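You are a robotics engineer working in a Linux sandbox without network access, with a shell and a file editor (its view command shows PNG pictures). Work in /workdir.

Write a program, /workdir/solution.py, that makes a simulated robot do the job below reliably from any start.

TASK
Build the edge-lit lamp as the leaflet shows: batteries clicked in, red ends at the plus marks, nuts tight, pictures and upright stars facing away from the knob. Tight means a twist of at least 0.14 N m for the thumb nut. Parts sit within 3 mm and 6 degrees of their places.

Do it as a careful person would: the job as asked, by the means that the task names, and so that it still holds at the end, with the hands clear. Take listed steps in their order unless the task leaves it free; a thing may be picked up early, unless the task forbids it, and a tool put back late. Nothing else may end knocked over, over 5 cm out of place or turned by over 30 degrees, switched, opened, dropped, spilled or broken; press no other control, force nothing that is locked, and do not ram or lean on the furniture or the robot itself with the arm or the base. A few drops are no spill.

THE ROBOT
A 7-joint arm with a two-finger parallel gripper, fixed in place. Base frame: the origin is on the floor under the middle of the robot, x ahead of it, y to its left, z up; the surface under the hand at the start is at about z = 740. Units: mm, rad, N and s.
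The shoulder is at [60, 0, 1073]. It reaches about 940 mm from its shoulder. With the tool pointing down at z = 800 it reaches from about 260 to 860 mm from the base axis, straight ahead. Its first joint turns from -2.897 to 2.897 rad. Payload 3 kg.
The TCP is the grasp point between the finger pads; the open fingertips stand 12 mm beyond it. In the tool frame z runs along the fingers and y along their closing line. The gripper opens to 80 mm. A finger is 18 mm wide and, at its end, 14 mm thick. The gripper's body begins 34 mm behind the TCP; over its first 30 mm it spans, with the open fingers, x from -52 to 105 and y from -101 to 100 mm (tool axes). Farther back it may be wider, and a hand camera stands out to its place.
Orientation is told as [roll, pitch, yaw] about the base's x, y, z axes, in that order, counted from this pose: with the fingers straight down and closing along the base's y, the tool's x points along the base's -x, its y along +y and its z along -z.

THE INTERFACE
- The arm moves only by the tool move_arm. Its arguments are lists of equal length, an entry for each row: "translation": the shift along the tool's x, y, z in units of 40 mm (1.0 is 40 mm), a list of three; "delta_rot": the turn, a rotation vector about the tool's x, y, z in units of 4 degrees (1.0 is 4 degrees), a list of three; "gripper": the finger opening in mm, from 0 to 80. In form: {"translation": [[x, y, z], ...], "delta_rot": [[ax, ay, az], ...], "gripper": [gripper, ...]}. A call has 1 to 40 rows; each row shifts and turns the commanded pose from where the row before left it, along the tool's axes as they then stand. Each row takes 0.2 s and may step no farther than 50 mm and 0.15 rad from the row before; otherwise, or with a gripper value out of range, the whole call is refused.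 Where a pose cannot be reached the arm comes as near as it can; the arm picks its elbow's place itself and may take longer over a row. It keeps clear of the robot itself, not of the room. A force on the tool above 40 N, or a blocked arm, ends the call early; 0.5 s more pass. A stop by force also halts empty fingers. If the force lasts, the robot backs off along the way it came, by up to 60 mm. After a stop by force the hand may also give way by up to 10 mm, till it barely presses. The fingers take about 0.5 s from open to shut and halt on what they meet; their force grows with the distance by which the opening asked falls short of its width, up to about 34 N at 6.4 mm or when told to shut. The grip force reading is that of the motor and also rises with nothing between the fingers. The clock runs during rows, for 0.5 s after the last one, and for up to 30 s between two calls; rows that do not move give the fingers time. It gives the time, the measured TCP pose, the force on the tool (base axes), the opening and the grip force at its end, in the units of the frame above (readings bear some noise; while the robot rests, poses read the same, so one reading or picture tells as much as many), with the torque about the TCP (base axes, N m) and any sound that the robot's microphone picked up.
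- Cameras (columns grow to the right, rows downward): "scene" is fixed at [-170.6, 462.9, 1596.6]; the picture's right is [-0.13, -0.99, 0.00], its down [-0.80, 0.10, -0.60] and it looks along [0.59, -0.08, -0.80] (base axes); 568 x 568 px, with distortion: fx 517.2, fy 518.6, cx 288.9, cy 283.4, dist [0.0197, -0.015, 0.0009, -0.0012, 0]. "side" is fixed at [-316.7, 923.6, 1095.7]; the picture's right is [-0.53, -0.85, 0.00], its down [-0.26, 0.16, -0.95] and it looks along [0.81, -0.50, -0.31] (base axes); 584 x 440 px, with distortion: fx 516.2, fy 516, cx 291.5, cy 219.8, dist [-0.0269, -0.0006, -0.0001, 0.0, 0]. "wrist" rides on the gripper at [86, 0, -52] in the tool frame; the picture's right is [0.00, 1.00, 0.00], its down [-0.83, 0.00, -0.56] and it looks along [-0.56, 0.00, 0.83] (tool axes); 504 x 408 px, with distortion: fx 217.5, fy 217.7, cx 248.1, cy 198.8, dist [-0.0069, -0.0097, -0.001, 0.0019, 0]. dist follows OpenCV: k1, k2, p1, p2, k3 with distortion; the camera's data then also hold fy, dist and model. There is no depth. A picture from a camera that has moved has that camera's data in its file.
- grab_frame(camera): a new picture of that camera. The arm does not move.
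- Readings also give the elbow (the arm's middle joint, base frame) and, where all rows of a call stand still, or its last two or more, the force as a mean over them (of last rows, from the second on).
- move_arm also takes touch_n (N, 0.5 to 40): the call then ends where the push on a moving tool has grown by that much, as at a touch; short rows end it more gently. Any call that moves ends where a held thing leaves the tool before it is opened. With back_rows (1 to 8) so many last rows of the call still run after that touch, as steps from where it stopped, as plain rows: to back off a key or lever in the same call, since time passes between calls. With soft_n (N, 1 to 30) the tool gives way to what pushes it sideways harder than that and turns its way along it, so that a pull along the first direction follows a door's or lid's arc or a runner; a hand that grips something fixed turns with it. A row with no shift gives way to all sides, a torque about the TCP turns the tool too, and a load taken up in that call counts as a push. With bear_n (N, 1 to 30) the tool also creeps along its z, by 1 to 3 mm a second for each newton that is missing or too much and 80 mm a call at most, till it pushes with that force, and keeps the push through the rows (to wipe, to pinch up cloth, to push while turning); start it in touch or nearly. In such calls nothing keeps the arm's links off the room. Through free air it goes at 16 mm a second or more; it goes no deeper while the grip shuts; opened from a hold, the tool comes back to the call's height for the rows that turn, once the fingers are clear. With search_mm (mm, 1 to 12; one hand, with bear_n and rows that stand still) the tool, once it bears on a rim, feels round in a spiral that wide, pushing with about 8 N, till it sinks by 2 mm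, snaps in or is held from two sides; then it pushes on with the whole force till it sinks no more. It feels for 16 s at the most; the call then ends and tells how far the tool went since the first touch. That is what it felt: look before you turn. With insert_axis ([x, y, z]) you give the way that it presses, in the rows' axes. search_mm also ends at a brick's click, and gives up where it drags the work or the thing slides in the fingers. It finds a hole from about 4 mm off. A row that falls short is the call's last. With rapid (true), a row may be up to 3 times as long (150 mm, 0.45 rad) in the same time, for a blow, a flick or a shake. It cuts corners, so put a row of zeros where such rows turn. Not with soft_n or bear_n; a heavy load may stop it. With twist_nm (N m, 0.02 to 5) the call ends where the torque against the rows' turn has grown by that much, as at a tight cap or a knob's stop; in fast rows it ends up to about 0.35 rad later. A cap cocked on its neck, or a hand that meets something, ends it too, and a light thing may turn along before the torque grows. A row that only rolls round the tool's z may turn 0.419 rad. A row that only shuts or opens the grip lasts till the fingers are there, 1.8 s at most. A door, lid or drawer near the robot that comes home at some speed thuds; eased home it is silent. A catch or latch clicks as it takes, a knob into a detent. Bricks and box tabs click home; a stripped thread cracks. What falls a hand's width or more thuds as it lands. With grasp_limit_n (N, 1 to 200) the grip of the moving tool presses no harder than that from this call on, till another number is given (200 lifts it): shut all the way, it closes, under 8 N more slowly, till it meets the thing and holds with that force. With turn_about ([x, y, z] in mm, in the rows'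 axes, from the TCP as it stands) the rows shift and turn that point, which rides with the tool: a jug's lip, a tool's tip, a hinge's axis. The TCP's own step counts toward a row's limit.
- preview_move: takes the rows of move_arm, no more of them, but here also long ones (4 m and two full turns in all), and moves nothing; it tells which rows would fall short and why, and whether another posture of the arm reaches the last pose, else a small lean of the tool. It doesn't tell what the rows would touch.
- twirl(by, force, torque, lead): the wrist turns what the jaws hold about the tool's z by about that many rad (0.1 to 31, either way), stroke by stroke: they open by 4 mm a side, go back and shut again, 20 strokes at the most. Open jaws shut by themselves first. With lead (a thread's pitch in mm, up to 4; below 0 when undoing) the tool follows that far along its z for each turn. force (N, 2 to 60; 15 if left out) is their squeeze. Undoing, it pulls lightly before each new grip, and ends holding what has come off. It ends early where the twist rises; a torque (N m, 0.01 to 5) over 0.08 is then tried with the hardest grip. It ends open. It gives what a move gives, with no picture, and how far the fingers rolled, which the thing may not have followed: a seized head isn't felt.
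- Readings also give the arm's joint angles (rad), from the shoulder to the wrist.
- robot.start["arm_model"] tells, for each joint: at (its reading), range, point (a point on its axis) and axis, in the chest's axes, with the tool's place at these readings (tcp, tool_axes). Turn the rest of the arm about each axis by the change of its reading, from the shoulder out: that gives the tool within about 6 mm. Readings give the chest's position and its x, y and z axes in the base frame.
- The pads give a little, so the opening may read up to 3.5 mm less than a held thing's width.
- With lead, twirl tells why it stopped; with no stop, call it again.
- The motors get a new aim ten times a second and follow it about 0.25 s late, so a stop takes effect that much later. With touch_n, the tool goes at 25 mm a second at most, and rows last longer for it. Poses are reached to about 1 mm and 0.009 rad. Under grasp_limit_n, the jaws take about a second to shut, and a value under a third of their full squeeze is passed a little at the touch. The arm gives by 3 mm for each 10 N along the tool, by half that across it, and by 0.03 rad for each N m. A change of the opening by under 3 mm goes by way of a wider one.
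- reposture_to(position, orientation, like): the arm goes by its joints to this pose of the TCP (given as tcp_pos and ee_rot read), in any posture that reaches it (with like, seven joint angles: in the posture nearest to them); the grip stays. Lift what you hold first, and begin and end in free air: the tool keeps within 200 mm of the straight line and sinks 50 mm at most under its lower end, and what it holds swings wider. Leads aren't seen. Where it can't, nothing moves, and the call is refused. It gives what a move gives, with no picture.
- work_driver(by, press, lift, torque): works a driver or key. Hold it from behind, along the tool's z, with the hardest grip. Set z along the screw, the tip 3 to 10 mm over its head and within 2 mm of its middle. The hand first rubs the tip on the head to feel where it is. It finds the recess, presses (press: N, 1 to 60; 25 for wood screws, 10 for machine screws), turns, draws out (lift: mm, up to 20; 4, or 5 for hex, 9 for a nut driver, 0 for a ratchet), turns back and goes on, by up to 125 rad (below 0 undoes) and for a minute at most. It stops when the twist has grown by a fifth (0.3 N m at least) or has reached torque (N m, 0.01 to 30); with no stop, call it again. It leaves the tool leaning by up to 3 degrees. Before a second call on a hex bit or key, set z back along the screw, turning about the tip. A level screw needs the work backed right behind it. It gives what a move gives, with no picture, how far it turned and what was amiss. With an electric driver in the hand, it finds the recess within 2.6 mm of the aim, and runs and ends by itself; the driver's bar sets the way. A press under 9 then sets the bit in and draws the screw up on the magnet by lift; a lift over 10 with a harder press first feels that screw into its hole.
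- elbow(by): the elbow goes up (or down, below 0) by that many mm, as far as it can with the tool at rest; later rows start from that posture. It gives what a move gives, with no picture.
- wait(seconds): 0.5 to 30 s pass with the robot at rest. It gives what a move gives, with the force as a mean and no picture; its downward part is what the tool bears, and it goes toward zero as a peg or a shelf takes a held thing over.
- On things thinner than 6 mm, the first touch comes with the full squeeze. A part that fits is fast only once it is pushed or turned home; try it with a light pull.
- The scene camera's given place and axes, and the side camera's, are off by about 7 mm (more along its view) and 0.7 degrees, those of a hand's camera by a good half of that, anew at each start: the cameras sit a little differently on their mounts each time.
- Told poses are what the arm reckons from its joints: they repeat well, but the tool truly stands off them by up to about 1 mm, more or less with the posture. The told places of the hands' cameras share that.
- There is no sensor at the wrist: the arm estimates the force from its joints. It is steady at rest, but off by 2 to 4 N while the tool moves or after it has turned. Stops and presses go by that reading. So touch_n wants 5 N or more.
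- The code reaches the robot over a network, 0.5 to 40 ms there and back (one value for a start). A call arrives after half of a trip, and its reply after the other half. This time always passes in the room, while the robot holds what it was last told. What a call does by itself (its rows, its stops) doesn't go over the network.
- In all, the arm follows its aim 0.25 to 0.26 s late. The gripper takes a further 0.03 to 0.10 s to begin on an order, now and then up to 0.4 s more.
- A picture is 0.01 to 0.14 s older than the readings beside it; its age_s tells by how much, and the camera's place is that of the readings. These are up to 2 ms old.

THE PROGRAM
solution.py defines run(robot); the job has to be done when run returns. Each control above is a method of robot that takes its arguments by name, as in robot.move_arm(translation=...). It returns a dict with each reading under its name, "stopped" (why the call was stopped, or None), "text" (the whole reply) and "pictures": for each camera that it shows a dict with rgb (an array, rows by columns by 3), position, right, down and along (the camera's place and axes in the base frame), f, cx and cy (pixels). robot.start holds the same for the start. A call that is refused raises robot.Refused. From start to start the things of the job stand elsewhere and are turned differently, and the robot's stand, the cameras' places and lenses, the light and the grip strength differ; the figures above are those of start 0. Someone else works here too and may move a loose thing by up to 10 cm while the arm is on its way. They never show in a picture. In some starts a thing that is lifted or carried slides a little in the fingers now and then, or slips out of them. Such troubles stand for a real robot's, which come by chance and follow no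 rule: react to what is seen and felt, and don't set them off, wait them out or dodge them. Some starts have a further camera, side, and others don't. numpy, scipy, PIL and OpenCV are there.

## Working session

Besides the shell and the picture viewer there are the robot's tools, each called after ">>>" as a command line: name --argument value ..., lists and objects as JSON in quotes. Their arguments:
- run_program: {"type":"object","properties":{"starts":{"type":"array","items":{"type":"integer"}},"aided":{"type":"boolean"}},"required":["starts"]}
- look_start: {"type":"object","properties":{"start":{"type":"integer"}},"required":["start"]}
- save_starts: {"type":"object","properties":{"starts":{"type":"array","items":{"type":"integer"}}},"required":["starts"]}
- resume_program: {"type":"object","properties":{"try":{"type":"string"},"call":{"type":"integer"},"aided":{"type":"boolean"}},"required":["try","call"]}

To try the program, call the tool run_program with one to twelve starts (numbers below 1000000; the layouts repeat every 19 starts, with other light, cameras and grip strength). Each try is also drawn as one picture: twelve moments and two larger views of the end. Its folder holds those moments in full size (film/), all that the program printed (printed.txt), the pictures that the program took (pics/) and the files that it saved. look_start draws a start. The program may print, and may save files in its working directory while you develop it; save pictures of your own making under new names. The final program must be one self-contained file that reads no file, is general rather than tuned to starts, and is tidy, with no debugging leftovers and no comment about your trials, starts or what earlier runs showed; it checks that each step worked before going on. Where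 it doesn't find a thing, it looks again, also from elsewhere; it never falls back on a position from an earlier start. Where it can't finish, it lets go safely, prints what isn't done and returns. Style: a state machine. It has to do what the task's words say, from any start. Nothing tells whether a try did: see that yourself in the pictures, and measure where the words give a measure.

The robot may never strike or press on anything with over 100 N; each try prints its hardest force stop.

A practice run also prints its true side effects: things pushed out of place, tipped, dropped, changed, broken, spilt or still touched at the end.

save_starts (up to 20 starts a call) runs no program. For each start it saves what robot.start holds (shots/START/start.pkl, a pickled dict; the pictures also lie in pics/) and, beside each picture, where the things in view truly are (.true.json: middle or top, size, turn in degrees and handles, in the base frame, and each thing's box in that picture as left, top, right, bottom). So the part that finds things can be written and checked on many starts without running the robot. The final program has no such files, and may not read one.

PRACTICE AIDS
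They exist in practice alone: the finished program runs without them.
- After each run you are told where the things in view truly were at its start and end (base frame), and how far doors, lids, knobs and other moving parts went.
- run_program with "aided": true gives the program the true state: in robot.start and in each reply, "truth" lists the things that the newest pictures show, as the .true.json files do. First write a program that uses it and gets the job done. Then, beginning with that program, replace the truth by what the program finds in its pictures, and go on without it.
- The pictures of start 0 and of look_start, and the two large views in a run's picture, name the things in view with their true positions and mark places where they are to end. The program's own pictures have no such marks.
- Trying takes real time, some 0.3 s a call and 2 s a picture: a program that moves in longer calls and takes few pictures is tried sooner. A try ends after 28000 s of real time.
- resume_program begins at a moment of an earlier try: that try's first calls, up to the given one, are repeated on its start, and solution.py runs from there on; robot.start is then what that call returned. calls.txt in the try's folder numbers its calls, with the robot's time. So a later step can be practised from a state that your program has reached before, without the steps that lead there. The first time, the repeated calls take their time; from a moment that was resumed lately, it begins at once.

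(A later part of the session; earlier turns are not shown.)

```bash
cd /workdir; cat src/h_bench.py src/i_worker.py src/j_planner.py
```

```text
# ---------------------------------------------------------------------------- the bench

# The leaflet leans back from beyond this distance from the shoulder.
BACK_LIMIT, BACK_SLOPE = 865.0, 0.5
NEAREST_PART, FARTHEST_PART, FARTHEST_STATION = 250.0, 885.0, 930.0
# With fewer points of its outline in view, a thing can't be told.
LEAST_EXTENT = 25
STATIONS = ("base", "rack", "mat", "deck")


class Bench:
    """What is known about the things on the table."""

    def __init__(self, chain):
        self.chain, self.kinds = chain, make_kinds()
        self.table = 740.0
        self.base, self.rack = Kind("base", base_solids(), post_grips(), 0, ()), Body("rack", rack_solids())
        self.mat = Body("mat", mat_solids())
        self.battens = Body("battens", [box((-80, 80), (-96, 96), (-BATTEN_HEIGHT, 0), "unknown")])
        self.loose, self.fitted = [self.kinds[name].at(None) for name in RACK_SLOTS], {}
        # The kinds of which a part was lost, and so may have toppled.
        self.upset = set()

    def bodies(self, *without):
        everything = [self.base, self.rack, self.mat, self.battens, *self.loose, *self.fitted.values()]
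        return [body for body in everything if body.pose is not None and not any(body is other for other in without)]

    def cloud(self, *without):
        return np.vstack([np.zeros((0, 3))] + [apply(body.pose, body.points) for body in self.bodies(*without)])

    def named(self, name):
        return [part for part in self.loose if part.name == name]

    def racked(self):
        return [part for part in self.loose if part.name in RACK_SLOTS
                and (part.pose is None or norm((part.pose - self.slot(part.name))[:2, 3]) < 15)]

    def slot(self, name):
        return self.rack.pose @ shift(y=RACK_SLOTS[name])

    def remove(self, part):
        self.loose = [other for other in self.loose if other is not part]
        self.fitted = {step: other for step, other in self.fitted.items() if other is not part}

    def missing(self, name):
        fitted = sum(part.name == name for part in self.fitted.values())
        return self.kinds[name].count - fitted - len(self.named(name))

    def lamp(self):
        """What shows of the lamp from above: its deck once that is on, and its base until then."""
        return next((part for part in self.fitted.values() if part.name == "deck"), self.base)

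    def move_lamp(self, pose):
        """Shifts and turns the whole lamp so that what shows of it comes to a pose."""
        shown = self.lamp().pose
        change = flat(*pose[:2, 3], shown[2, 3], yaw_of(pose)) @ inv(shown)
        for body in (self.base, *self.fitted.values()):
            body.pose = change @ body.pose

    def move_rack(self, pose):
        racked, self.rack.pose = self.racked(), pose
        for part in racked:
            part.pose = self.slot(part.name)

    def filled_rack(self):
        """The rack and what stands in it, as one body."""
        solids = [solid.placed(shift(y=RACK_SLOTS[part.name])) for part in self.racked() for solid in part.solids]
        return Body("rack", self.rack.solids + solids, self.rack.pose)

    def ground_under(self, point):
        """The height of what a small part would lie on at a place."""
        deck = next((part for part in [*self.fitted.values(), *self.loose] if part.name == "deck"), None)
        for body, top in ((deck, DECK_THICKNESS), (self.base, 0.0), (self.mat, MAT_THICKNESS)):
            if body and body.pose is not None and (np.abs(apply(inv(body.pose), point)) < body.corners.max(0))[:2].all():
                return body.pose[2, 3] + top
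        return self.table

    def _settled(self, body, pose, view):
        """The pose at which a small part looks the same in a view, but lies on what is under it."""
        if body.name in STATIONS:
            return pose
        ray = pose[:3, 3] - view.pose[:3, 3]
        return shift(*ray * (self.ground_under(pose[:3, 3]) - self.table) / ray[2]) @ pose

    def search(self, body, look, height, views, most=1, near=None, least=0.6, known=()):
        """The body as it lies wherever the views show it, the surest first; known places are tried as well."""
        def within(points):
            if near is not None:
                return norm(points[:, :2] - near[:2], axis=1) < 130 + np.abs(body.corners).max()
            farthest = FARTHEST_STATION if body.name in STATIONS else FARTHEST_PART
            return (self.chain.distance(points) > NEAREST_PART) & (self.chain.distance(points) < farthest)

        found, things = [], []
        others = self.bodies(body, *([self.rack, *self.racked()] if body.name == "rack" else self.named(body.name)))
        fixtures = [other for other in others if other in (self.rack, self.battens) and body.name != "deck"]
        for view in views:
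            guesses = [(score, body.at(self._settled(body, pose, view)))
                       for score, pose in look.matches(view, height, within, most + 1)]
            for score, guess in guesses + [(1.2, part) for part in known]:
                thing, share, doubt = recognise(guess, view, others, body.name in self.upset)
                if (share > least and exposure(thing, view, others) > 0.4
                        and all(other.distance(thing.pose[None, :3, 3] + 3 * UP) > 0 for other in fixtures)):
                    found.append((score * share - 0.1 * norm(doubt[:2]), thing))
        for _, thing in sorted(found, key=lambda match: -match[0]):
            if thing.apart(things, 16):
                things.append(thing)
        return things[:most]

    def find_rack(self, views):
        """Looks for the rack by its panes; false if the views don't show it."""
        look = rack_look(with_panels=len(self.racked()) == len(RACK_SLOTS))
        found = self.search(self.filled_rack(), look, self.table + RACK_FLOOR, views)
        if found:
            self.move_rack(found[0].pose)
        return bool(found)

    def find_parts(self, views, only_missing=False):
        """Renews the list of loose parts as far as the views show the table."""
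        for kind in self.kinds.values():
            known = self.named(kind.name)
            wanted = self.missing(kind.name) + len(known)
            if kind.look is None or wanted <= 0 or only_missing and wanted == len(known):
                continue
            unseen = [part for part in known if all(exposure(part, view, self.bodies(part)) < 0.85 for view in views)]
            fitted = [part for part in self.fitted.values() if part.name == kind.name]
            found = self.search(kind, kind.look, self.table + kind.rest, views, kind.count + 1, known=known)
            parts = (unseen + [part for part in found if part.apart(unseen, 16) and part.apart(fitted, 35)])[:wanted]
            self.loose = [part for part in self.loose if part.name != kind.name] + parts
            if kind.name == "deck" and parts and self.battens.pose is None:
                self.battens.pose = parts[0].pose

    def overreach(self, points):
        """How far the points stand out into where the leaflet may be."""
        return (self.chain.distance(points) - BACK_SLOPE * (points[:, 2] - self.table)).max() - BACK_LIMIT

    def hand_points(self, tool, gap, held=None):
        points = [apply(tool, fingers(round(gap)).corners), apply(tool, PALM.corners)]
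        return np.vstack(points + ([apply(tool @ held.pose, held.corners)] if held else []))

    def room(self, tool, gap, cloud):
        """The clearance of the fingers, and that of the rest of the hand."""
        return (fingers(round(gap)).at(tool).distance(cloud),
                min(PALM.at(tool).distance(cloud), apply(tool, PALM.corners)[:, 2].min() - self.table))

    def arm_room(self, joints, cloud):
        tool, points, _ = self.chain.forward(joints)
        hub = apply(tool, (0, 0, -self.chain.wrist_back))
        centres = [points[5], (points[5] + hub) / 2, *(points[5] + (points[3] - points[5]) * k for k in (0.2, 0.4))]
        tall = cloud[cloud[:, 2] > min(centre[2] for centre in centres) - 65 - FAR]
        return min(norm(tall - centre, axis=1).min(initial=65 + FAR) for centre in centres) - 65


# ---------------------------------------------------------------------------- moving and looking

TRAVEL_HEIGHTS = (62, 80, 105, 135, 175, 215)
SAFE_DESCENT = 55.0


class Worker:
    """The arm at the bench: it travels clear of what is known, and looks."""

    def __init__(self, robot):
        self.arm = Arm(robot)
        self.chain = self.arm.chain
        self.bench = Bench(self.chain)
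        self.mount = MOUNT
        self.held, self.held_gap = None, 0.0

    def picture(self):
        return View(self.arm.picture("wrist"), self.arm.pose[:3, 3], self.arm.gap, self.mount)

    def go(self, *goals, **options):
        self.arm.move(*goals, **options)
        self._check()

    def _check(self):
        if self.held and self.arm.gap < self.held_gap - 2.5:
            name, self.held = self.held.name, None
            raise Setback(f"the {name} slipped out of the fingers")
        if self.arm.stopped:
            raise Setback(f"a move was {self.arm.stopped}")

    def _aloft(self, pose, height):
        """The way from a pose up to a height within reach, and in from the leaflet."""
        bench, gap = self.bench, self.arm.opening
        high = raised(pose, max(0.0, bench.table + height - bench.hand_points(pose, gap, self.held)[:, 2].min()))
        inward = unit((self.chain.shoulder - high[:3, 3]) * [1, 1, 0])
        high = shift(*inward * 1.1 * max(0.0, self.chain.stretch(high) - FULL_STRETCH)) @ high
        return [high, shift(*inward * max(0.0, bench.overreach(bench.hand_points(high, gap, self.held)))) @ high]

    def _free_room(self, joints, cloud):
        """The clearance of the arm, the hand and what it holds, on their way through the air."""
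        bench, tool = self.bench, self.chain.forward(joints)[0]
        points = bench.hand_points(tool, self.arm.opening, self.held)
        return min(*bench.room(tool, self.arm.opening, cloud), bench.arm_room(joints, cloud),
                   25 - bench.overreach(points), points[:, 2].min() - bench.table - 35,
                   self.held.at(tool @ self.held.pose).distance(cloud) if self.held else FAR)

    def _way_room(self, start, end, cloud):
        return min(self._free_room(joints, cloud) for joints in np.linspace(start, end, 3 + int(np.abs(end - start).max() / 0.07)))

    def travel(self, goal):
        """Goes up as far as needed, across by the joints, and down to a pose."""
        cloud, ways = self.bench.cloud(), []
        for height in TRAVEL_HEIGHTS:
            out, back = self._aloft(self.arm.aim, height), self._aloft(goal, height)
            start, end = self.chain.solve(out[1]), self.chain.solve(back[1])
            if end is not None:
                room = self._way_room(self.arm.joints if start is None else start, end, cloud)
                ways.append((min(room, 14), -height, out, back, end))
                if room >= 14:
                    break
        if not ways:
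            raise Setback("a place is out of reach")
        _, _, out, back, end = max(ways, key=lambda way: way[:2])
        out = [pose for pose, before in zip(out, [self.arm.aim, *out]) if norm((pose - before)[:3, 3]) > 2]
        if out:
            self.go(*out)
        self.arm.swing(back[1], end)
        self._check()
        if norm((back[0] - back[1])[:3, 3]) > 2:
            self.go(back[0], speed=80)
        self.go(goal, rest=1, speed=SAFE_DESCENT)

    def view_of(self, point, side=0.0, distance=260.0):
        """A picture of a point from well above it, from the robot's side or another."""
        cloud, yaws = self.bench.cloud(), self.chain.bearing(point) + side + np.array([0, 0.5, -0.5])
        for lift, yaw, lean in product((0, 45, 90, 150), yaws, (-0.3, -0.1, 0.1, 0.3)):
            tool = hand_at((0, 0, 0), yaw, lean)
            tool[:3, 3] = point - apply(tool @ MOUNT, (0, -0.2 * distance, distance))
            tool = raised(tool, lift + max(0.0, self.bench.table + 175 - tool[2, 3]))
            joints = self.chain.solve(tool) if self.chain.stretch(tool) < FULL_STRETCH - 10 else None
            if joints is not None and self._free_room(joints, cloud) > 14:
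                self.travel(tool)
                return self.picture()
        raise Setback("there is no place to look from")

    def sweep(self, bearings, distance):
        """Pictures of the table from high above."""
        views, self.arm.opening = [], 0.0
        for bearing in sorted(bearings, reverse=self.chain.bearing(self.arm.pose[:3, 3]) > np.mean(bearings)):
            tool = hand_at(self.chain.around(bearing, distance, self.bench.table + 320), bearing, -0.22)
            if self.chain.solve(tool) is not None:
                self.travel(tool)
                views.append(self.picture())
        return views

    def stand_clear(self):
        bearing = self.chain.bearing(self.arm.pose[:3, 3])
        self.travel(hand_at(self.chain.around(bearing, 450, self.bench.table + 300), bearing))

    def _outline_of_base(self, view):
        """The base's edges in one view, wherever in it the base shows."""
        base = self.bench.base
        for found in self.bench.search(base, BASE_LOOK, base.pose[2, 3], [view], near=base.pose[:3, 3]):
            pose, share, _ = measure(found, [view], [], np.array([5, 5, 5, 0.01, 0.01, 0.02]), (3, 2))
            if share > 0.75:
                return Edges(view, base.at(pose), [], 2)
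        raise Setback("the base was not seen from above")

    def _fit_mount(self, outlines):
        """The camera's pose on the tool and the base's pose that suit all views, with the base at its known height."""
        base = self.bench.base

        def misfit(twelve):
            mount, pose = MOUNT @ nudge(twelve[:6]), base.pose @ nudge(twelve[6:])
            return np.concatenate([edges.misfit(inv(edges.view.tool @ mount) @ pose) for edges in outlines])

        sigma = np.array([4, 4, 4, 0.007, 0.007, 0.007, 10, 10, 0.1, 0.002, 0.002, 0.1])
        change, _ = least_squares(misfit, sigma, rounds=10)
        if np.percentile(np.abs(misfit(change)), 80) > 1.0:
            raise Setback("the base did not show alike from all sides")
        return MOUNT @ nudge(change[:6]), base.pose @ nudge(change[6:])

    def calibrate(self):
        """Finds the camera's true place on the tool by turning over the base, and the table's height by touch."""
        bench, arm, base, outlines = self.bench, self.arm, self.bench.base, []
        base.pose = flat(*base.pose[:2, 3], bench.table + PLATE_HEIGHT, yaw_of(base.pose))
        bearing = self.chain.bearing(base.pose[:3, 3])
        above = self.chain.around(bearing, min(730.0, self.chain.distance(base.pose[:3, 3])), bench.table + 125)
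        for yaw in (-0.5, 0.0, 0.5, 1.0):
            self.travel(hand_at(above, bearing + yaw * math.pi))
            outlines.append(self._outline_of_base(self.picture()))
        _, base.pose = self._fit_mount(outlines)
        spot = min(apply(base.pose, lattice((-15, 15), (-50, 10), FINGERTIP)), key=self.chain.distance)
        arm.opening = 0.0
        self.go(*(hand_at(spot + height * UP, bearing + math.pi) for height in (35, 15)), rest=2, speed=SAFE_DESCENT)
        if arm.feel(-35 * UP):
            raise Setback("the base plate was not felt")
        base.pose[2, 3] = arm.pose[2, 3] - FINGERTIP - 0.2
        bench.table = base.pose[2, 3] - PLATE_HEIGHT
        self.go(raised(arm.aim, 10))
        self.mount, base.pose = self._fit_mount(outlines)


# ---------------------------------------------------------------------------- choosing grips

HOVER = 45.0


class Plan:
    """A part, the grip to take it with, and the pose that it is to get."""

    def __init__(self, part, grip, opening, goal, cost):
        self.part, self.grip, self.opening, self.goal, self.cost = part, grip, opening, goal, cost


def strain(bench, tool, gap, cloud, least, leeway=35.0):
    """How awkward it is to come straight down to a tool pose; infinite where that can't be done."""
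    chain, poses = bench.chain, [raised(tool, height) for height in (0, 12, 28, HOVER)]
    slack = FULL_STRETCH - max(map(chain.stretch, poses))
    if slack < 0 or bench.overreach(bench.hand_points(tool, gap)) > leeway:
        return math.inf
    near = cloud[norm(cloud - tool[:3, 3], axis=1) < 330]
    finger_room, palm_room = np.min([bench.room(pose, gap, near) for pose in poses], 0)
    joints = chain.solve(tool, 0.16) if finger_room > least and palm_room > 2 else None
    arm_room = -1 if joints is None else bench.arm_room(joints, cloud)
    if arm_room < 0:
        return math.inf
    return sum(2 * max(0.0, 1 - room / ample) ** 2
               for room, ample in ((finger_room, 3), (palm_room, 7), (palm_room, 14), (arm_room, 20), (slack, 12)))


def pick_strain(bench, part, grip, cloud):
    """The strain of a pick, and the opening to come down with."""
    tool, points = part.pose @ grip.pick, apply(part.pose, part.points)
    if PALM.at(tool).distance(points) < 4:
        return math.inf, None
    for spare, extra in ((14, 0.0), (9, 0.3), (5, 1.0)):
        cost = strain(bench, tool, grip.span + spare, cloud, 0.3, max(35.0, bench.overreach(points)))
        if cost < math.inf:
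            return cost + extra, grip.span + spare
    return math.inf, None


def best_plan(bench, parts, goals, direct=True):
    """The easiest way to bring one of the parts to one of the goals, or None."""
    best = None
    for part in parts:
        cloud = bench.cloud(part)
        above = cloud[cloud[:, 2] > apply(part.pose, part.corners)[:, 2].min() + 1.5]
        for grip in part.grips:
            if best and grip.cost >= best.cost - 0.1:
                break
            cost, opening = pick_strain(bench, part, grip, above) if grip.direct or not direct else (math.inf, None)
            for goal in goals:
                if grip.cost + cost < (best.cost - 0.1 if best else math.inf):
                    total = grip.cost + cost + strain(bench, goal @ grip.hold, grip.width, cloud, 0.0)
                    if total < (best.cost if best else math.inf):
                        best = Plan(part, grip, opening, goal, total)
    return best


def best_push(bench, body, grips):
    """The easiest of the places from which the fingers can push a body, or None."""
    cloud = bench.cloud(body, bench.battens) if body.name == "deck" else bench.cloud()
    costs = [grip.cost + strain(bench, body.pose @ grip.hold, grip.width, cloud, 1.5) for grip in grips]
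    return grips[np.argmin(costs)] if min(costs) < math.inf else None


def can_take(bench, part, cloud):
    return any(grip.direct and pick_strain(bench, part, grip, cloud)[0] < 2 for grip in part.grips)


# ---------------------------------------------------------------------------- choosing places

CELL = 5.0
STUD_REACH = 788.0
TWIRL_RADIUS, TWIRL_HEIGHT = 120.0, 95.0
# The green pane goes in from the side, best from the lamp's left; the wrist is then about here in the lamp's plan.
WRIST_AT_GREEN_PANE = -195 - 40j
BASE_OUTLINE = in_plan(np.vstack([lattice((-110, 110), np.linspace(-85, 85, 12), 0),
                                  lattice(np.linspace(-110, 110, 15), (-85, 85), 0)]))


class Floor:
    """A plan of the table, with the cells that show something other than the table or a known thing."""

    def __init__(self, bench, views):
        self.bench = bench
        self.corner = in_plan(bench.base.pose[:3, 3]) - (700 + 700j)
        steps = np.arange(0, 1400, CELL)
        self.spots = self.corner + steps + 1j * steps[:, None]
        points = np.stack([self.spots.real, self.spots.imag, np.full(self.spots.shape, bench.table)], -1)
        bare = np.max([view.probe("table", points, unseen=0.0) for view in views], 0) > 0.5
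        self.strange = np.zeros(bare.shape, np.uint8)
        strange = ~bare & (self.clearance(bench.bodies()) > 25)
        self.strange = cv2.morphologyEx(strange.astype(np.uint8), cv2.MORPH_OPEN, np.ones((2, 2), np.uint8))

    def _cells(self, spots):
        cells = (spots - self.corner) / CELL
        return np.clip(np.rint(np.stack([cells.real, cells.imag], -1)), 0, len(self.spots) - 1).astype(np.int32)

    def clearance(self, bodies):
        """Each cell's distance from the bodies and from anything strange."""
        taken = self.strange.copy()
        for body in bodies:
            cv2.fillConvexPoly(taken, cv2.convexHull(self._cells(in_plan(apply(body.pose, body.corners)))), 1)
        return CELL * cv2.distanceTransform(1 - taken, cv2.DIST_L2, 5)

    def read(self, plan, spots):
        cells = self._cells(spots)
        return plan[cells[..., 1], cells[..., 0]]

    def margins(self, spots, yaws):
        """For places of the base: by how much the hand can reach all studs and twirl there clear of the panes."""
        bench = self.bench
        studs = spots[:, None] + np.exp(1j * yaws)[:, None] * in_plan(STUDS)
        cloud = bench.cloud()
        tall = in_plan(cloud[cloud[:, 2] > bench.table + TWIRL_HEIGHT])
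        room = np.full(studs.shape, np.inf)
        for spot in np.unique(np.round(tall / 4)) * 4:
            room = np.minimum(room, np.abs(studs - spot))
        return np.minimum(STUD_REACH - np.abs(studs - in_plan(bench.chain.shoulder)), room - TWIRL_RADIUS).min(1)

    def base_margin(self):
        pose = self.bench.base.pose
        return self.margins(in_plan([pose[:3, 3]]), np.array([yaw_of(pose)]))[0]

    def _base_goals(self):
        """Shifts and turns that bring the base to a good place, and how poor each place is."""
        bench, start = self.bench, self.bench.base.pose
        moves = lattice(np.arange(-240, 241, 10), np.arange(-240, 241, 10), np.arange(-1.4, 1.41, 0.1))
        spots, yaws = in_plan(start[:3, 3]) + in_plan(moves), yaw_of(start) + moves[:, 2]
        margins = self.margins(spots, yaws)
        wrist = np.abs(spots + np.exp(1j * yaws) * WRIST_AT_GREEN_PANE - in_plan(bench.chain.shoulder))
        costs = (np.abs(in_plan(moves)) / 100 + 1.5 * np.abs(moves[:, 2]) - np.minimum(margins, 25) / 40
                 + 4 * (wrist > 745) + np.maximum(0, 520 - wrist) / 30)
        return moves[margins > 7], costs[margins > 7]

    def base_way(self):
        """Poses along which the base can slide to a good place, and the small parts that are in its way."""
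        bench, start = self.bench, self.bench.base.pose
        small = [part for part in bench.loose if part.look and part.name != "deck"]
        plan, shares = self.clearance(bench.bodies(bench.base, *small)), np.linspace(0, 1, 9)
        moves, costs = self._base_goals()
        for bend, swerve in product((0, 0.15, -0.15, 0.3, -0.3, 0.45, -0.45), (0, 0.2, -0.2)):
            bulge = 4 * shares * (1 - shares)
            spots = in_plan(start[:3, 3]) + in_plan(moves)[:, None] * (shares + 1j * bend * bulge)
            headings = np.exp(1j * (yaw_of(start) + moves[:, 2:] * shares + swerve * bulge))
            rooms = self.read(plan, spots[..., None] + headings[..., None] * BASE_OUTLINE).min(2)
            free = (rooms.min(1) >= np.minimum(CELL, rooms[:, 0])) & (rooms[:, -1] >= 2 * CELL)
            if free.any():
                break
        else:
            raise Setback("there is no place within reach for the base")
        spots, headings = spots[free], headings[free]
        blocks = np.zeros((len(small), len(spots)), bool)
        for row, part in zip(blocks, small):
            local = (in_plan(apply(part.pose, part.points[::12])) - spots[..., None]) / headings[..., None]
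            apart = np.maximum(np.abs(local.real) - 110, np.abs(local.imag) - 85).min(2)
            row[:] = (apart[:, 1:].min(1) < np.minimum(8, apart[:, 0])) | (apart[:, -1] < 22)
        best = np.argmin(costs[free] + blocks.sum(0) - np.minimum(rooms[free, 1:], 25).mean(1) / 12)
        way = [flat(spot.real, spot.imag, start[2, 3], np.angle(way)) for spot, way in zip(spots[best], headings[best])]
        return way, [part for part, row in zip(small, blocks) if row[best]]

    def parking(self, part, shunned=()):
        """Poses for a part on bare table within easy reach, clear of the shunned bodies too."""
        bench = self.bench
        plan = self.clearance([*bench.bodies(part), *shunned])
        tall = self.clearance([bench.base, bench.rack, *shunned])
        distances = np.abs(self.spots - in_plan(bench.chain.shoulder))
        spots = self.spots[(distances > 400) & (distances < 740) & (plan > 20)]
        ease = (np.minimum(self.read(tall, spots), 70) / 4 - np.abs(spots - in_plan(bench.base.pose[:3, 3])) / 60)
        poses = []
        for yaw in turns(4, math.pi):
            outline = spots[:, None] + np.exp(1j * yaw) * in_plan(part.points[::12])
            room = self.read(plan, outline).min(1, initial=np.inf)
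            if len(spots) and room.max() > 15:
                spot = spots[np.argmax(np.minimum(room, 35) + ease - 100 * (room <= 15))]
                poses += [flat(spot.real, spot.imag, bench.table + part.rest, yaw + side) for side in SIDES]
        return poses

    def clearings(self, part, posture):
        """Poses for a part in a posture at the most open places: those in which it could be taken again, and all."""
        bench, poses = self.bench, []
        plan, cloud = self.clearance(bench.bodies(part)), bench.cloud(part)
        distances = np.abs(self.spots - in_plan(bench.chain.shoulder))
        openness = plan * (distances > 340) * (distances < 700)
        for _ in range(9):
            spot = self.spots.flat[openness.argmax()]
            openness[np.abs(self.spots - spot) < 50] = 0
            poses += [flat(spot.real, spot.imag, bench.table, yaw) for yaw in turns(8)
                      if self.read(plan, spot + np.exp(1j * yaw) * in_plan(posture.points[::12])).min() > 12]
        return [pose for pose in poses if can_take(bench, posture.at(pose), cloud)], poses
```

```bash
cd /workdir; cat src/k_handler.py
```

```text
# ---------------------------------------------------------------------------- handling parts

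STANDING = np.array([5, 5, 0.3, 0.001, 0.001, 0.04])
FIRMLY_HELD = np.array([2.0, 0.25, 0.6, 0.004, 0.01, 0.004])
SLID = np.array([6.0, 0.25, 6.0, 0.004, 0.2, 0.004])
SEATED = np.array([0.6, 0.6, 4.0, 0.01, 0.04, 0.005])
SEAT_TOLERANCE = 1.8
THREAD_LENGTH, THREAD_PITCH = 4.7, 0.8
THREAD_ANGLE = 2 * math.pi * THREAD_LENGTH / THREAD_PITCH
# Twists to ask for, call by call; the later ones suit a weak grip.
NUT_TORQUES = (0.19, 0.19, 0.19, 0.165, 0.145)


def size_of(change):
    """One figure for a shift and a turn: the turn counts as the shift that it gives 100 mm out."""
    return norm(change * [1, 1, 1, 100, 100, 100])


class Handler(Worker):
    """Takes parts up and puts them into their places."""

    def _besides(self, view, *bodies):
        return self.bench.bodies(*bodies) + ([self.held.at(view.tool @ self.held.pose)] if self.held else [])

    def _tracked(self, body, view, sigma, *members):
        """The pose at which a view shows a body, or None."""
        pose, share = track(body, view, self._besides(view, body, *members), sigma)
        note(' seen', body.name, six(body.pose, pose), round(share, 2))
        if share > 0.6 or share > 0.4 and size_of(offset(body.pose, pose)) < 3:
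            return flat(*pose[:3, 3], yaw_of(body.pose if body.name == "nut" and len(body.spins) == 1 else pose))
        return None

    def sight(self, body, view):
        """Renews a body's pose, or that of what it stands in; false if the view should show it there but doesn't."""
        bench = self.bench
        if body in (bench.rack, *bench.racked()):
            pose = self._tracked(bench.filled_rack(), view, STANDING, bench.rack, *bench.racked())
            if pose is not None:
                bench.move_rack(raised(pose, bench.table + RACK_FLOOR - pose[2, 3]))
        elif body in (bench.base, *bench.fitted.values()):
            if self.held and extent(bench.lamp(), view, self._besides(view, bench.lamp())) < 2 * LEAST_EXTENT:
                return True
            pose = self._tracked(bench.lamp(), view, STANDING)
            if pose is not None:
                bench.move_lamp(pose)
        else:
            pose = self._tracked(body, view, RESTING)
            if pose is not None:
                body.pose = pose
            if body.postures and body.name in bench.upset:
                twin, share, _ = recognise(body, view, bench.bodies(body), True)
                note(' posture', [p.solids for p in body.postures].index(twin.solids), round(share, 2), six(body.pose, twin.pose))
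                if share > 0.6 and not twin.lies_like(body):
                    bench.remove(body)
                    bench.loose.append(twin)
                    return False
        return pose is not None

    def look_at_lamp(self):
        """Finds the lamp anew from above, and gives the picture."""
        bench = self.bench
        for side, distance in ((0.0, 230.0), (0.9, 300.0), (-0.9, 300.0)):
            lamp = bench.lamp()
            view = self.view_of(lamp.pose[:3, 3] + 30 * UP, side, distance)
            if self.sight(bench.base, view):
                return view
            look = BASE_LOOK if lamp is bench.base else DECK_LOOK
            for found in bench.search(lamp, look, lamp.pose[2, 3], [view], near=lamp.pose[:3, 3]):
                bench.move_lamp(found.pose)
                return view
        raise Setback("the lamp was not found")

    def look_at_rack(self):
        """Finds the rack anew from above, and gives the picture."""
        bench = self.bench
        for side in (0.0, 0.9, -0.9):
            view = self.view_of(bench.rack.pose[:3, 3] + 50 * UP, side, 300.0)
            if self.sight(bench.rack, view) or bench.find_rack([view]):
                return view
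        raise Setback("the rack was not found")

    def lean_of(self, part, view):
        """How a view shows a part to stand off its pose; None if it doesn't show the part there."""
        others = self.bench.bodies(part)
        fits = [measure(part.at(part.pose @ lean), [view], others, SEATED, (4, 2)) for lean in part.leans]
        pose, share, _ = max(fits, key=lambda fit: fit[1] - 0.3 * abs(offset(part.pose, fit[0])[3]))
        (share < 0.7 or 'pane' in part.name.split() or part is self.bench.fitted.get(max(self.bench.fitted, default=0))) and note(' SEATED', part.name, six(part.pose, pose), round(share, 2))
        if share > (0.25 if part.name == "nut" else 0.5) and abs(pose[2, 3] - part.pose[2, 3]) < 4.5:
            return inv(part.pose) @ pose
        return None

    def sight_held(self, view, suspect):
        """Measures how the part sits in the fingers. It may have slid; where that is suspected, less proof will do."""
        held, others = self.held.at(view.tool @ self.held.pose), self.bench.bodies()
        pose, share, _ = measure(held, [view], others, FIRMLY_HELD, (6, 3, 2), view.tool)
        note(' held', six(view.tool, pose @ inv(self.held.pose)), round(share, 2))
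        if held.name in RACK_SLOTS and held.solids[0].shade != "print":
            slid = slide_of_sheet(view, held, 1.5 if suspect else 6)
            pose = pose if slid is None else slid
        elif share < 0.85:
            slid, slid_share, _ = measure(held, [view], others, SLID, (16, 10, 6, 3, 2), view.tool)
            note(' slid', six(view.tool, slid @ inv(self.held.pose)), round(slid_share, 2))
            margin = 0.05 if suspect else 0.25 if held.name in RACK_SLOTS else 0.12
            pose = slid if slid_share > max(0.6 if suspect else 0.72, share + margin) else pose
        self.held.pose = inv(view.tool) @ pose

    def approach(self, body, grip, opening, height):
        """Has a close look at a body, and brings the fingers to a height over their place; gives that place."""
        bench, tool = self.bench, body.pose @ grip.pick
        tops = [apply(part.pose, part.corners)[:, 2].max() for part in bench.racked() if body in (bench.rack, *bench.racked())]
        hover = raised(tool, max(HOVER, max(tops, default=0) + 20 - tool[2, 3]))
        self.travel(hover)
        if not self.sight(body, self.picture()):
            raise Setback(f"the {body.name} is not where it was")
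        tool, self.arm.opening = body.pose @ grip.pick, opening
        self.go(raised(tool, hover[2, 3] - tool[2, 3]), raised(tool, height), speed=SAFE_DESCENT, rest=1)
        return tool

    def come_down(self, body, grip, opening):
        """Brings the open fingers down to their place at a body; gives that place."""
        arm, tool = self.arm, self.approach(body, grip, opening, 22)
        if not arm.feel(-22 * UP, speed=18) and arm.pose[2, 3] > tool[2, 3] + 4:
            arm.feel((tool[2, 3] - arm.aim[2, 3]) * UP)
            if arm.pose[2, 3] > tool[2, 3] + 4:
                raise Setback(f"the fingers met something on the way down to the {body.name}")
        return tool

    def grasp(self, plan):
        tool = self.come_down(plan.part, plan.grip, plan.opening)
        self.arm.grip(0)
        if not max(1.5, plan.grip.width - 4) < self.arm.gap < plan.grip.width + 2:
            raise Setback(f"the {plan.part.name} was not gripped")
        return tool

    def take(self, plan):
        arm, tool = self.arm, self.grasp(plan)
        self.held = plan.part.at(shift(*offset(arm.pose, tool)[:3] * [1, 0, 1]) @ inv(plan.grip.hold))
        self.held_gap = arm.gap
        self.bench.remove(plan.part)
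        self.go(raised(arm.aim, 35), speed=40)

    def slide_base(self, plan, way):
        self.grasp(plan)
        hold = inv(self.bench.base.pose) @ self.arm.aim
        self.go(*[pose @ hold for pose in way[1:]], speed=30, rest=1)
        self.bench.move_lamp(way[-1])
        self.let_go()

    def push(self, body, grips, distance):
        """Pushes a body along its own y with the sides of the fingers; gives the pose that it should then have."""
        grip = best_push(self.bench, body, grips)
        if grip is None:
            raise Setback(f"the {body.name} can't be pushed")
        self.come_down(body, grip, grip.width)
        way = body.pose[:3, 1] * np.sign(distance)
        free = self._free_way(way) if body is self.bench.rack else 0
        self.go(shift(*way * (free + abs(distance))) @ self.arm.aim, speed=25, rest=1)
        self.go(shift(*3 * UP - 3 * way) @ self.arm.aim, raised(self.arm.aim, 40), speed=50)
        return shift(*way * abs(distance)) @ body.pose

    def _free_way(self, way):
        """How far the fingers can go before they meet the rack or what stands in it."""
        rack, hand = self.bench.filled_rack(), apply(self.arm.pose, fingers(round(self.arm.gap)).points)
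        return next((step for step in range(1, 25) if rack.distance(hand + step * way) < 0.5), 25)

    def press(self, part, lean=np.eye(4)):
        """Presses on a fitted part's top and draws it upright; gives how far it stood proud, or None."""
        top = top_of(part)
        aside = (apply(lean, top) - top) * [0, 1, 0]
        grip = best_push(self.bench, part, presses(*top + aside))
        if grip is None:
            return None
        arm, tool = self.arm, self.approach(part, grip, 0.0, 14)
        arm.feel(-(16 + PRESS_HOVER) * UP, touch_n=22 if part.name == "battery" else 10)
        proud = arm.pose[2, 3] - tool[2, 3] + PRESS_HOVER
        if aside.any():
            self.go(shift(*(proud - PRESS_HOVER - 1.5) * UP - part.pose[:3, :3] @ aside) @ tool, speed=8, rest=1)
        self.go(raised(arm.aim, 4), raised(arm.aim, 30), speed=50)
        return proud

    def _tool_for(self, seat):
        return self.bench.base.pose @ seat @ inv(self.held.pose)

    def align(self, seat, suspect):
        """Brings the held part over its seat in the lamp, by what the camera shows of both."""
        height = self.held.depth + 9
        self.travel(raised(self._tool_for(seat), height))
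        for _ in range(3):
            view = self.picture()
            if not self.sight(self.bench.base, view):
                raise Setback("the lamp is not where it was")
            self.sight_held(view, suspect)
            suspect = False
            hover = raised(self._tool_for(seat), height)
            if size_of(offset(self.arm.aim, hover)) < 2.5:
                return
            self.go(hover, rest=1, speed=50)

    def _end_first(self, seat):
        """Tool poses that sway the held part's far end into its opening, and then its near end."""
        part, tool = self.held, inv(self.held.pose)
        lead = max(part.ends, key=lambda end: norm(end - tool[:3, 3]))
        along, length = unit(lead), 2 * norm(lead)
        across, swing = np.cross(UP, along), 1.6 + 0.008 * tool[2, 3]
        slide = 0.0 if part.name == "deck" else 1 + 0.005 * tool[2, 3]

        def pose(height, tilt, inward, aside=0.0, veer=0.0):
            spot = lead + (part.depth + height) * UP - inward * slide * along + aside * across
            return (self.bench.base.pose @ seat @ shift(*spot) @ turn(*(tilt * across + veer * UP) / length)
                    @ shift(*-lead) @ tool)

        sway = swing * np.array([1, 1, 0, -1, -1, 0] * 4)
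        return ([pose(height, 5, 2) for height in (8, 8, 6, 4, 2.5, 2.5)]
                + [pose(height, 5, 2, aside=aside) for height, aside in zip(np.linspace(2.5, -3.5, len(sway)), sway)]
                + [pose(-3.5, 5, -0.8)] * 2
                + [pose(-3.5, tilt, -0.8, veer=veer) for tilt, veer in zip(np.linspace(5, 0, len(sway)), sway)]
                + [pose(-3.5, 0, 0)] * 2)

    def _circling(self, seat):
        """Tool poses that circle the held nut down onto its stud."""
        tool, heights = self._tool_for(seat), self.held.depth + np.linspace(2, -2.5, 24)
        return [shift(1.3 * math.cos(k), 1.3 * math.sin(k), height) @ tool for k, height in enumerate(heights)] + [
            raised(tool, heights[-1])]

    def click_in(self, seat):
        """Presses the held battery into its clip; false if it didn't click."""
        self.go(raised(self._tool_for(seat), self.held.depth + 5), speed=40, rest=1)
        self.arm.feel(-(self.held.depth + 9) * UP, touch_n=24)
        note(' short', round(self.arm.pose[2, 3] - self._tool_for(seat)[2, 3], 1), self.arm.heard)
        return "snap" in self.arm.heard

    def lower(self, seat):
        """Lowers the held part into its seat, or a nut to where its thread begins; gives how far short it stopped."""
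        arm, name = self.arm, self.held.name
        self.go(*(self._circling(seat) if name == "nut" else self._end_first(seat)), speed=40)
        note(' entered', six(arm.aim, arm.pose))
        bottom = self._tool_for(seat)[2, 3] + (THREAD_LENGTH if name == "nut" else 0)
        for _ in range(2):
            arm.feel((bottom - 2.5 - arm.aim[2, 3]) * UP)
            note(' short', round(arm.pose[2, 3] - bottom, 1))
            if arm.pose[2, 3] < bottom + SEAT_TOLERANCE:
                break
        return arm.pose[2, 3] - bottom

    def tighten(self):
        """Turns the nut between the fingers until its twist holds; gives the angle that this took."""
        arm, rolled, self.held = self.arm, 0.0, None
        for torque in NUT_TORQUES:
            rolled += arm.twirl(by=31, force=60, torque=torque, lead=THREAD_PITCH * (rolled < THREAD_ANGLE))
            if "torque asked" in str(arm.stopped):
                arm.grip(0)
                self.go(arm.aim @ turn(z=0.3), rest=1)
                return rolled
        raise Setback("the nut did not get tight")

    def put_down(self, goal):
        """Sets the held part down outside the lamp."""
        part = self.held
        self.travel(raised(goal @ inv(part.pose), 35))
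        self.go(raised(self.arm.aim, -5 if part.name in RACK_SLOTS else -22), speed=40)
        self.arm.feel(((goal @ inv(part.pose) - self.arm.aim)[2, 3] - 3) * UP, speed=12, touch_n=6)
        self.let_go()
        self.bench.loose.append(part.settled(goal))

    def let_go(self):
        """Opens the fingers as far as there is room, and draws them off along the part."""
        arm, cloud = self.arm, self.bench.cloud(self.bench.base if self.held is None else None)
        way = unit(UP + (arm.pose @ self.held.pose)[:3, 2]) if self.held else UP
        self.held = None
        arm.grip(next((arm.gap + spare for spare in (12, 8, 5)
                       if self.bench.room(raised(arm.pose, 3), arm.gap + spare, cloud)[0] > 1), arm.gap + 3.2))
        self.go(shift(*30 * way) @ arm.aim, speed=50)
```

```bash
cd /workdir; cat src/l_job.py
```

```text
# ---------------------------------------------------------------------------- the job

# Rounds of pictures: the distance from the shoulder, and bearings from where the fixed camera looks.
SURVEY_ROUNDS = ((600, (-0.33, 0.1, 0.53)), (470, (-0.35, 0.0, 0.35, 0.7)), (730, (-0.25, 0.0, 0.3, 0.7)))
RACK_PULLS = (28, 45, 65, 90, 120, 150)
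STEPS_BEFORE_PANELS = len(ROWS) + len(CLIPS)
# Limits for each of the leaflet's steps.
MOST_SETBACKS, MOST_CHOICES, MOST_STRAIGHTENINGS = 12, 30, 4
# Where to aim beside a seat, by the number of times that the part has not gone in.
DITHERS = ((0, 0), (0, 0), (2, 0), (-2, 0), (0, 1.5), (0, -1.5))


class State(Enum):
    SURVEY = auto()
    CHOOSE = auto()
    PLACE_BASE = auto()
    PULL_RACK = auto()
    PULL_DECK = auto()
    RIGHT_PART = auto()
    PICK = auto()
    PARK = auto()
    FIT = auto()
    TIGHTEN = auto()
    VERIFY = auto()
    PRESS = auto()
    STRAIGHTEN = auto()
    REGRIP_NUT = auto()
    RECOVER = auto()
    SEARCH = auto()
    RETURN_RACK = auto()
    FINISH = auto()
    GIVE_UP = auto()


class Job:
    """The state machine. Each state is a method that does its work and names the next state."""

    def __init__(self, robot):
        self.hand, self.refused = Handler(robot), robot.Refused
        self.bench, self.floor = self.hand.bench, None
        self.plan, self.seat, self.sought, self.rack_home = None, None, None, None
        # Steps whose part is in the lamp but may not be home, was felt to be home, or is a nut not yet tight.
        self.doubtful, self.felt, self.slack = set(), set(), set()
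        self.leaning, self.straightened = {}, Counter()
        self.reached, self.setbacks, self.choices, self.misses = 0, 0, 0, 0

    @property
    def step(self):
        """The first of the leaflet's steps that isn't done, or None."""
        undone = {*range(len(STEPS))} - {*self.bench.fitted} | self.doubtful | self.slack
        return min(undone, default=None)

    def run(self, state=State.SURVEY):
        while state:
            try:
                note('STATE', state.name); state is State.CHOOSE and dump(self)
                state = getattr(self, state.name.lower())()
            except (Setback, self.refused) as trouble:
                print(f"{state.name}: {trouble}"); note('SETBACK', trouble)
                self.setbacks += 1
                if state is State.GIVE_UP:
                    return
                state = State.RECOVER if self.setbacks <= MOST_SETBACKS else State.GIVE_UP

    def survey(self):
        hand, bench, views = self.hand, self.bench, []
        scene = View(hand.arm.picture("scene"))
        middle = hand.chain.bearing(scene.ground(scene.centre, bench.table)[0])
        for distance, bearings in SURVEY_ROUNDS:
            first = not views
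            views += hand.sweep(middle + np.array(bearings), distance)
            if self.floor is None and not self._find_stations(views):
                continue
            bench.find_parts(views, only_missing=not first)
            self.floor = Floor(bench, views)
            note('found', [(p.name, p.pose[:3, 3].round().tolist()) for p in bench.loose], bench.table, six(MOUNT, hand.mount))
            if not any(bench.missing(name) for name in bench.kinds):
                return State.CHOOSE
        if self.floor is None:
            raise Setback("the base and the rack were not both found")
        if self.step not in (None, *bench.fitted) and not bench.named(STEPS[self.step][0]):
            self.setbacks += MOST_SETBACKS // 2
            raise Setback(f"no {STEPS[self.step][0]} was found")
        return State.CHOOSE

    def _find_stations(self, views):
        """Finds the base, the rack and the mat, and calibrates the camera on the base."""
        hand, bench = self.hand, self.bench
        bases = bench.search(bench.base, BASE_LOOK, bench.table + PLATE_HEIGHT, views)
        if not (bases and bench.find_rack(views)):
            return False
        bench.base.pose = bases[0].pose
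        hand.calibrate()
        for view in views:
            view.pose = view.tool @ hand.mount
        bench.find_rack(views)
        self.rack_home = bench.rack.pose
        for mat in bench.search(bench.mat, MAT_LOOK, bench.table, views, least=0.66):
            bench.mat.pose = mat.pose
        return True

    def choose(self):
        bench, step = self.bench, self.step
        if self.leaning:
            return State.STRAIGHTEN
        if step is None:
            return State.RETURN_RACK
        if step > self.reached:
            self.reached, self.setbacks, self.choices, self.misses = step, 0, 0, 0
        self.choices += 1
        if self.choices > MOST_CHOICES:
            return State.GIVE_UP
        self.sought, self.seat = bench.fitted.get(step), None
        if step in self.doubtful:
            return State.PRESS
        if step in self.slack:
            return State.REGRIP_NUT
        name = STEPS[step][0]
        if not bench.named(name):
            return State.SURVEY
        self.sought = max(bench.named(name), key=lambda part: part.better is not None)
        if self.sought.better:
            return State.RIGHT_PART
        if step <= STEPS_BEFORE_PANELS and self.floor.base_margin() < (-10 if bench.fitted else 0):
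            return State.PLACE_BASE
        if self._plan_step():
            return State.PICK
        if self.choices == 1:
            return State.SEARCH
        return State.PULL_DECK if name == "deck" else State.PULL_RACK

    def _plan_step(self):
        """Plans to fit the next part, or else to bring it where it is easier to take; false if neither can be done."""
        bench, (name, seat) = self.bench, STEPS[self.step]
        parts = bench.named(name)
        self.plan = best_plan(bench, parts, [bench.base.pose @ seat @ parts[0].release @ flip for flip in parts[0].flips])
        if self.plan:
            self.seat = inv(bench.base.pose) @ self.plan.goal
            return True
        return name not in (*RACK_SLOTS, "deck") and self._plan_parking(parts)

    def _plan_parking(self, parts, shunned=()):
        """Plans to put one of the parts where it is out of the way and easy to take; false if none can be taken."""
        plans = [best_plan(self.bench, [part], self.floor.parking(part, shunned), direct=False) for part in parts]
        self.plan, self.seat = min(filter(None, plans), key=lambda plan: plan.cost, default=None), None
        return self.plan is not None

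    def _clear_away(self, parts, shunned):
        if not self._plan_parking(parts, shunned):
            raise Setback(f"the {parts[0].name} is in the way and can't be reached")
        return State.PICK

    def place_base(self):
        bench, self.sought = self.bench, self.bench.base
        way, blocking = self.floor.base_way()
        note(' base way', six(way[0], way[-1]), [p.name for p in blocking])
        if blocking:
            return self._clear_away(blocking, [bench.base.at(pose) for pose in way])
        plan = best_plan(bench, [bench.base], way[-1:])
        if plan is None:
            raise Setback("no post of the base can be reached")
        self.hand.slide_base(plan, way)
        self.hand.look_at_lamp()
        return State.CHOOSE

    def _helps(self, rack_pose):
        """Whether the next part could be taken with the rack at another pose."""
        now = self.bench.rack.pose
        self.bench.move_rack(rack_pose)
        possible = self._plan_step()
        self.bench.move_rack(now)
        return possible

    def pull_rack(self):
        bench, rack = self.bench, self.bench.filled_rack()
        pulled = -apply(inv(self.rack_home), rack.pose[:3, 3])[1]
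        distance = next((distance for distance in RACK_PULLS if pulled + distance < RACK_PULLS[-1] + 10
                         and self._helps(rack.pose @ shift(y=6 - distance))), None)
        if distance is None or not bench.named("green pane"):
            raise Setback(f"the {STEPS[self.step][0]} can't be reached")
        way = [rack.at(rack.pose @ shift(y=-y)) for y in np.linspace(10, distance + 5, 6)]
        blocking = [body for body in bench.bodies(bench.rack, *bench.racked())
                    if min(moved.distance(apply(body.pose, body.points)) for moved in way) < 2]
        note(' pull', distance, [p.name for p in blocking])
        if any(body not in bench.loose for body in blocking):
            raise Setback(f"the {blocking[0].name} is in the rack's way")
        if blocking:
            return self._clear_away(blocking, way)
        self.sought, self.seat = bench.rack, None
        bench.move_rack(self.hand.push(bench.rack, BEHIND_GREEN_PANE, -distance))
        self.hand.look_at_rack()
        return State.CHOOSE

    def pull_deck(self):
        deck = self.bench.named("deck")[0]
        if norm((deck.pose - self.bench.battens.pose)[:2, 3]) > 40:
            raise Setback("the deck can't be reached")
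        deck.pose = self.hand.push(deck, BEYOND_DECK_SLOT, -35)
        self.bench.find_parts([self.hand.view_of(deck.pose[:3, 3], distance=320.0)])
        note(' deck at', [six(self.bench.battens.pose, d.pose) for d in self.bench.named("deck")])
        return State.CHOOSE

    def right_part(self):
        """Plans to set a toppled part down in a better posture, or else to bring it where there is room for that."""
        bench, part = self.bench, self.sought
        choices = [([goal for spot in spots for goal in part.turned(spot)], True)
                   for spots in self.floor.clearings(part, part.better)]
        choices.append((self.floor.clearings(part, part)[0], False))
        self.plan, self.seat = next(filter(None, (best_plan(bench, [part], *choice) for choice in choices)), None), None
        note(' right', qi(part), [len(c[0]) for c in choices], bool(self.plan))
        if self.plan is None:
            raise Setback(f"the toppled {part.name} can't be reached")
        return State.PICK

    def pick(self):
        g = self.plan.grip; note('STEP', self.step, self.plan.part.name, 'PARK' * (self.seat is None), 'cost', round(self.plan.cost, 1), 'grip', g.hold[:3, 3].round(), g.hold[:3, 2], round(g.hold[0, 0], 1), 'skew', offset(g.hold, g.pick)[3:].round(1))
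        self.sought = self.plan.part
        self.hand.take(self.plan)
        self.doubtful &= {*self.bench.fitted}
        return State.PARK if self.seat is None else State.FIT

    def park(self):
        self.hand.put_down(self.plan.goal)
        self.sought = self.bench.loose[-1]
        return State.SEARCH if self.plan.part.better else State.CHOOSE

    def fit(self):
        hand, part = self.hand, self.plan.part
        seat = shift(*DITHERS[self.misses % len(DITHERS)]) @ self.seat
        hand.align(seat, suspect=self.misses > 0)
        self.misses += 1
        if part.name == "battery":
            short = 0.0 if hand.click_in(seat) else math.inf
        else:
            short = hand.lower(seat)
        if short > max(SEAT_TOLERANCE, 0.3 * part.depth):
            raise Setback(f"the {part.name} did not go in")
        if part.name == "nut":
            self._enter(part, doubtful=False)
            return State.TIGHTEN
        hand.let_go()
        self._enter(part, doubtful=short > SEAT_TOLERANCE)
        return State.VERIFY

    def _seated(self, part):
        """The part of this step as it lies in its seat, turned the way it was to be let go."""
        seat = STEPS[self.step][1]
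        return part.at(self.bench.base.pose @ flat(*seat[:3, 3], yaw_of(self.seat)))

    def _enter(self, part, doubtful):
        """Notes that the part of this step is in the lamp."""
        step = self.step
        self.bench.fitted[step] = self._seated(part)
        self.felt.discard(step)
        if doubtful:
            self.doubtful.add(step)
        if part.name == "nut":
            self.slack.add(step)

    def tighten(self):
        step, rolled = self.step, self.hand.tighten()
        note(' rolled', round(rolled, 1))
        self.slack.remove(step)
        if rolled < 0.85 * THREAD_ANGLE:
            self.doubtful.add(step)
        self.hand.let_go()
        return State.VERIFY

    def verify(self):
        """Looks whether the newest part sits in its place, and whether the others that lie open still do."""
        bench, view = self.bench, self.hand.look_at_lamp()
        newest, deck = next(reversed(bench.fitted)), bench.lamp()
        self.leaning = {}
        for step, part in bench.fitted.items():
            covered = deck is not bench.base and part.pose[2, 3] < deck.pose[2, 3] and not part.name.endswith("pane")
            in_view = not covered and extent(part, view, bench.bodies(part)) >= LEAST_EXTENT
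            lean = self.hand.lean_of(part, view) if in_view else None
            if lean is None and (in_view or step == newest) and step not in self.felt:
                self.doubtful.add(step)
            if lean is not None and part.askew(lean) and self.straightened[step] < MOST_STRAIGHTENINGS:
                self.leaning[step] = lean
        return State.CHOOSE

    def straighten(self):
        step = min(self.leaning)
        self.sought, self.seat = self.bench.fitted[step], None
        self.straightened[step] += 1
        proud = self.hand.press(self.sought, self.leaning.pop(step))
        note(' STRAIGHT', self.sought.name, proud)
        return State.VERIFY

    def press(self):
        """Presses a doubtful part home and feels its height. What stays proud is taken up again."""
        bench, step = self.bench, self.step
        part = bench.fitted[step]
        proud = self.hand.press(part)
        note(' PROUD', part.name, proud)
        if proud is not None and proud < -3:
            bench.remove(part)
            self.doubtful.remove(step)
            self.slack.discard(step)
            raise Setback(f"the {part.name} is not in its place")
        if proud is None or proud < SEAT_TOLERANCE:
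            self.doubtful.remove(step)
            self.felt.add(step)
            return State.CHOOSE
        if part.name == "nut":
            self.slack.add(step)
            return State.REGRIP_NUT
        self.plan, self.seat = best_plan(bench, [part], [part.pose]), inv(bench.base.pose) @ part.pose @ part.release
        if self.plan is None:
            raise Setback(f"the {part.name} does not sit in its place")
        self.plan.grip = self.plan.grip.higher(proud)
        return State.PICK

    def regrip_nut(self):
        bench, step = self.bench, self.step
        nut = bench.fitted[step]
        plan = best_plan(bench, [nut], [nut.pose])
        if plan is None:
            raise Setback("the nut can't be reached")
        self.doubtful.add(step)
        self.hand.grasp(plan)
        return State.TIGHTEN

    def recover(self):
        hand = self.hand
        if not hand.held:
            hand.let_go()
            return State.SURVEY if self.floor is None else State.SEARCH
        hand.go(raised(hand.arm.aim, hand.held.depth + 10), speed=40)
        if self.seat is not None and self.setbacks % 3 == 0:
            self.plan.goal, self.seat = self.plan.part.pose, None
        if self.seat is None:
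            return State.PARK
        hand.look_at_lamp()
        return State.FIT

    def search(self):
        """Looks for the thing last gone for: where it lay and, if it was lost on the way, where it was to go."""
        hand, bench, thing = self.hand, self.bench, self.sought
        lost = thing is not None and thing.name in bench.kinds and bench.missing(thing.name)
        if thing in (None, bench.base, *bench.fitted.values()) or self.step in bench.fitted:
            hand.look_at_lamp()
        elif thing is bench.rack or thing.name in RACK_SLOTS:
            view = hand.look_at_rack()
            if lost and hand.lean_of(thing.at(bench.slot(thing.name)), view) is not None:
                bench.loose.append(thing.at(bench.slot(thing.name)))
        elif self.setbacks % 4 == 3:
            bench.remove(thing)
            return State.SURVEY
        else:
            bench.upset |= {thing.name} if lost or self.setbacks > 1 else set()
            bench.find_parts([hand.view_of(thing.pose[:3, 3], (0.0, 0.0, 0.9, -0.9)[self.setbacks % 4])])
            note(' found', [(qi(p), p.pose[:3, 3].round().tolist(), round(yaw_of(p.pose), 1)) for p in bench.named(thing.name)])
        if lost and bench.missing(thing.name):
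            view = hand.look_at_lamp()
            if self.seat is not None and hand.lean_of(self._seated(thing), view) is not None:
                self._enter(thing, doubtful=True)
            bench.find_parts([view], only_missing=True)
        return State.CHOOSE

    def return_rack(self):
        bench = self.bench
        distance = -apply(inv(self.rack_home), bench.rack.pose[:3, 3])[1]
        if distance < 35:
            return State.FINISH
        self.sought = bench.rack
        bench.move_rack(self.hand.push(bench.rack, BEFORE_RACK_STEP, distance))
        self.hand.look_at_rack()
        return State.RETURN_RACK

    def finish(self):
        self.hand.stand_clear()
        print("The lamp is built.")

    def give_up(self):
        first = len(STEPS) if self.step is None else self.step
        print("Not done:", ", ".join(name for name, _ in STEPS[first:]) or "putting the rack back")
        if self.hand.held:
            self.hand.put_down(self.plan.part.pose)
        else:
            self.hand.let_go()
        self.hand.stand_clear()


def run(robot):
    Job(robot).run()
```

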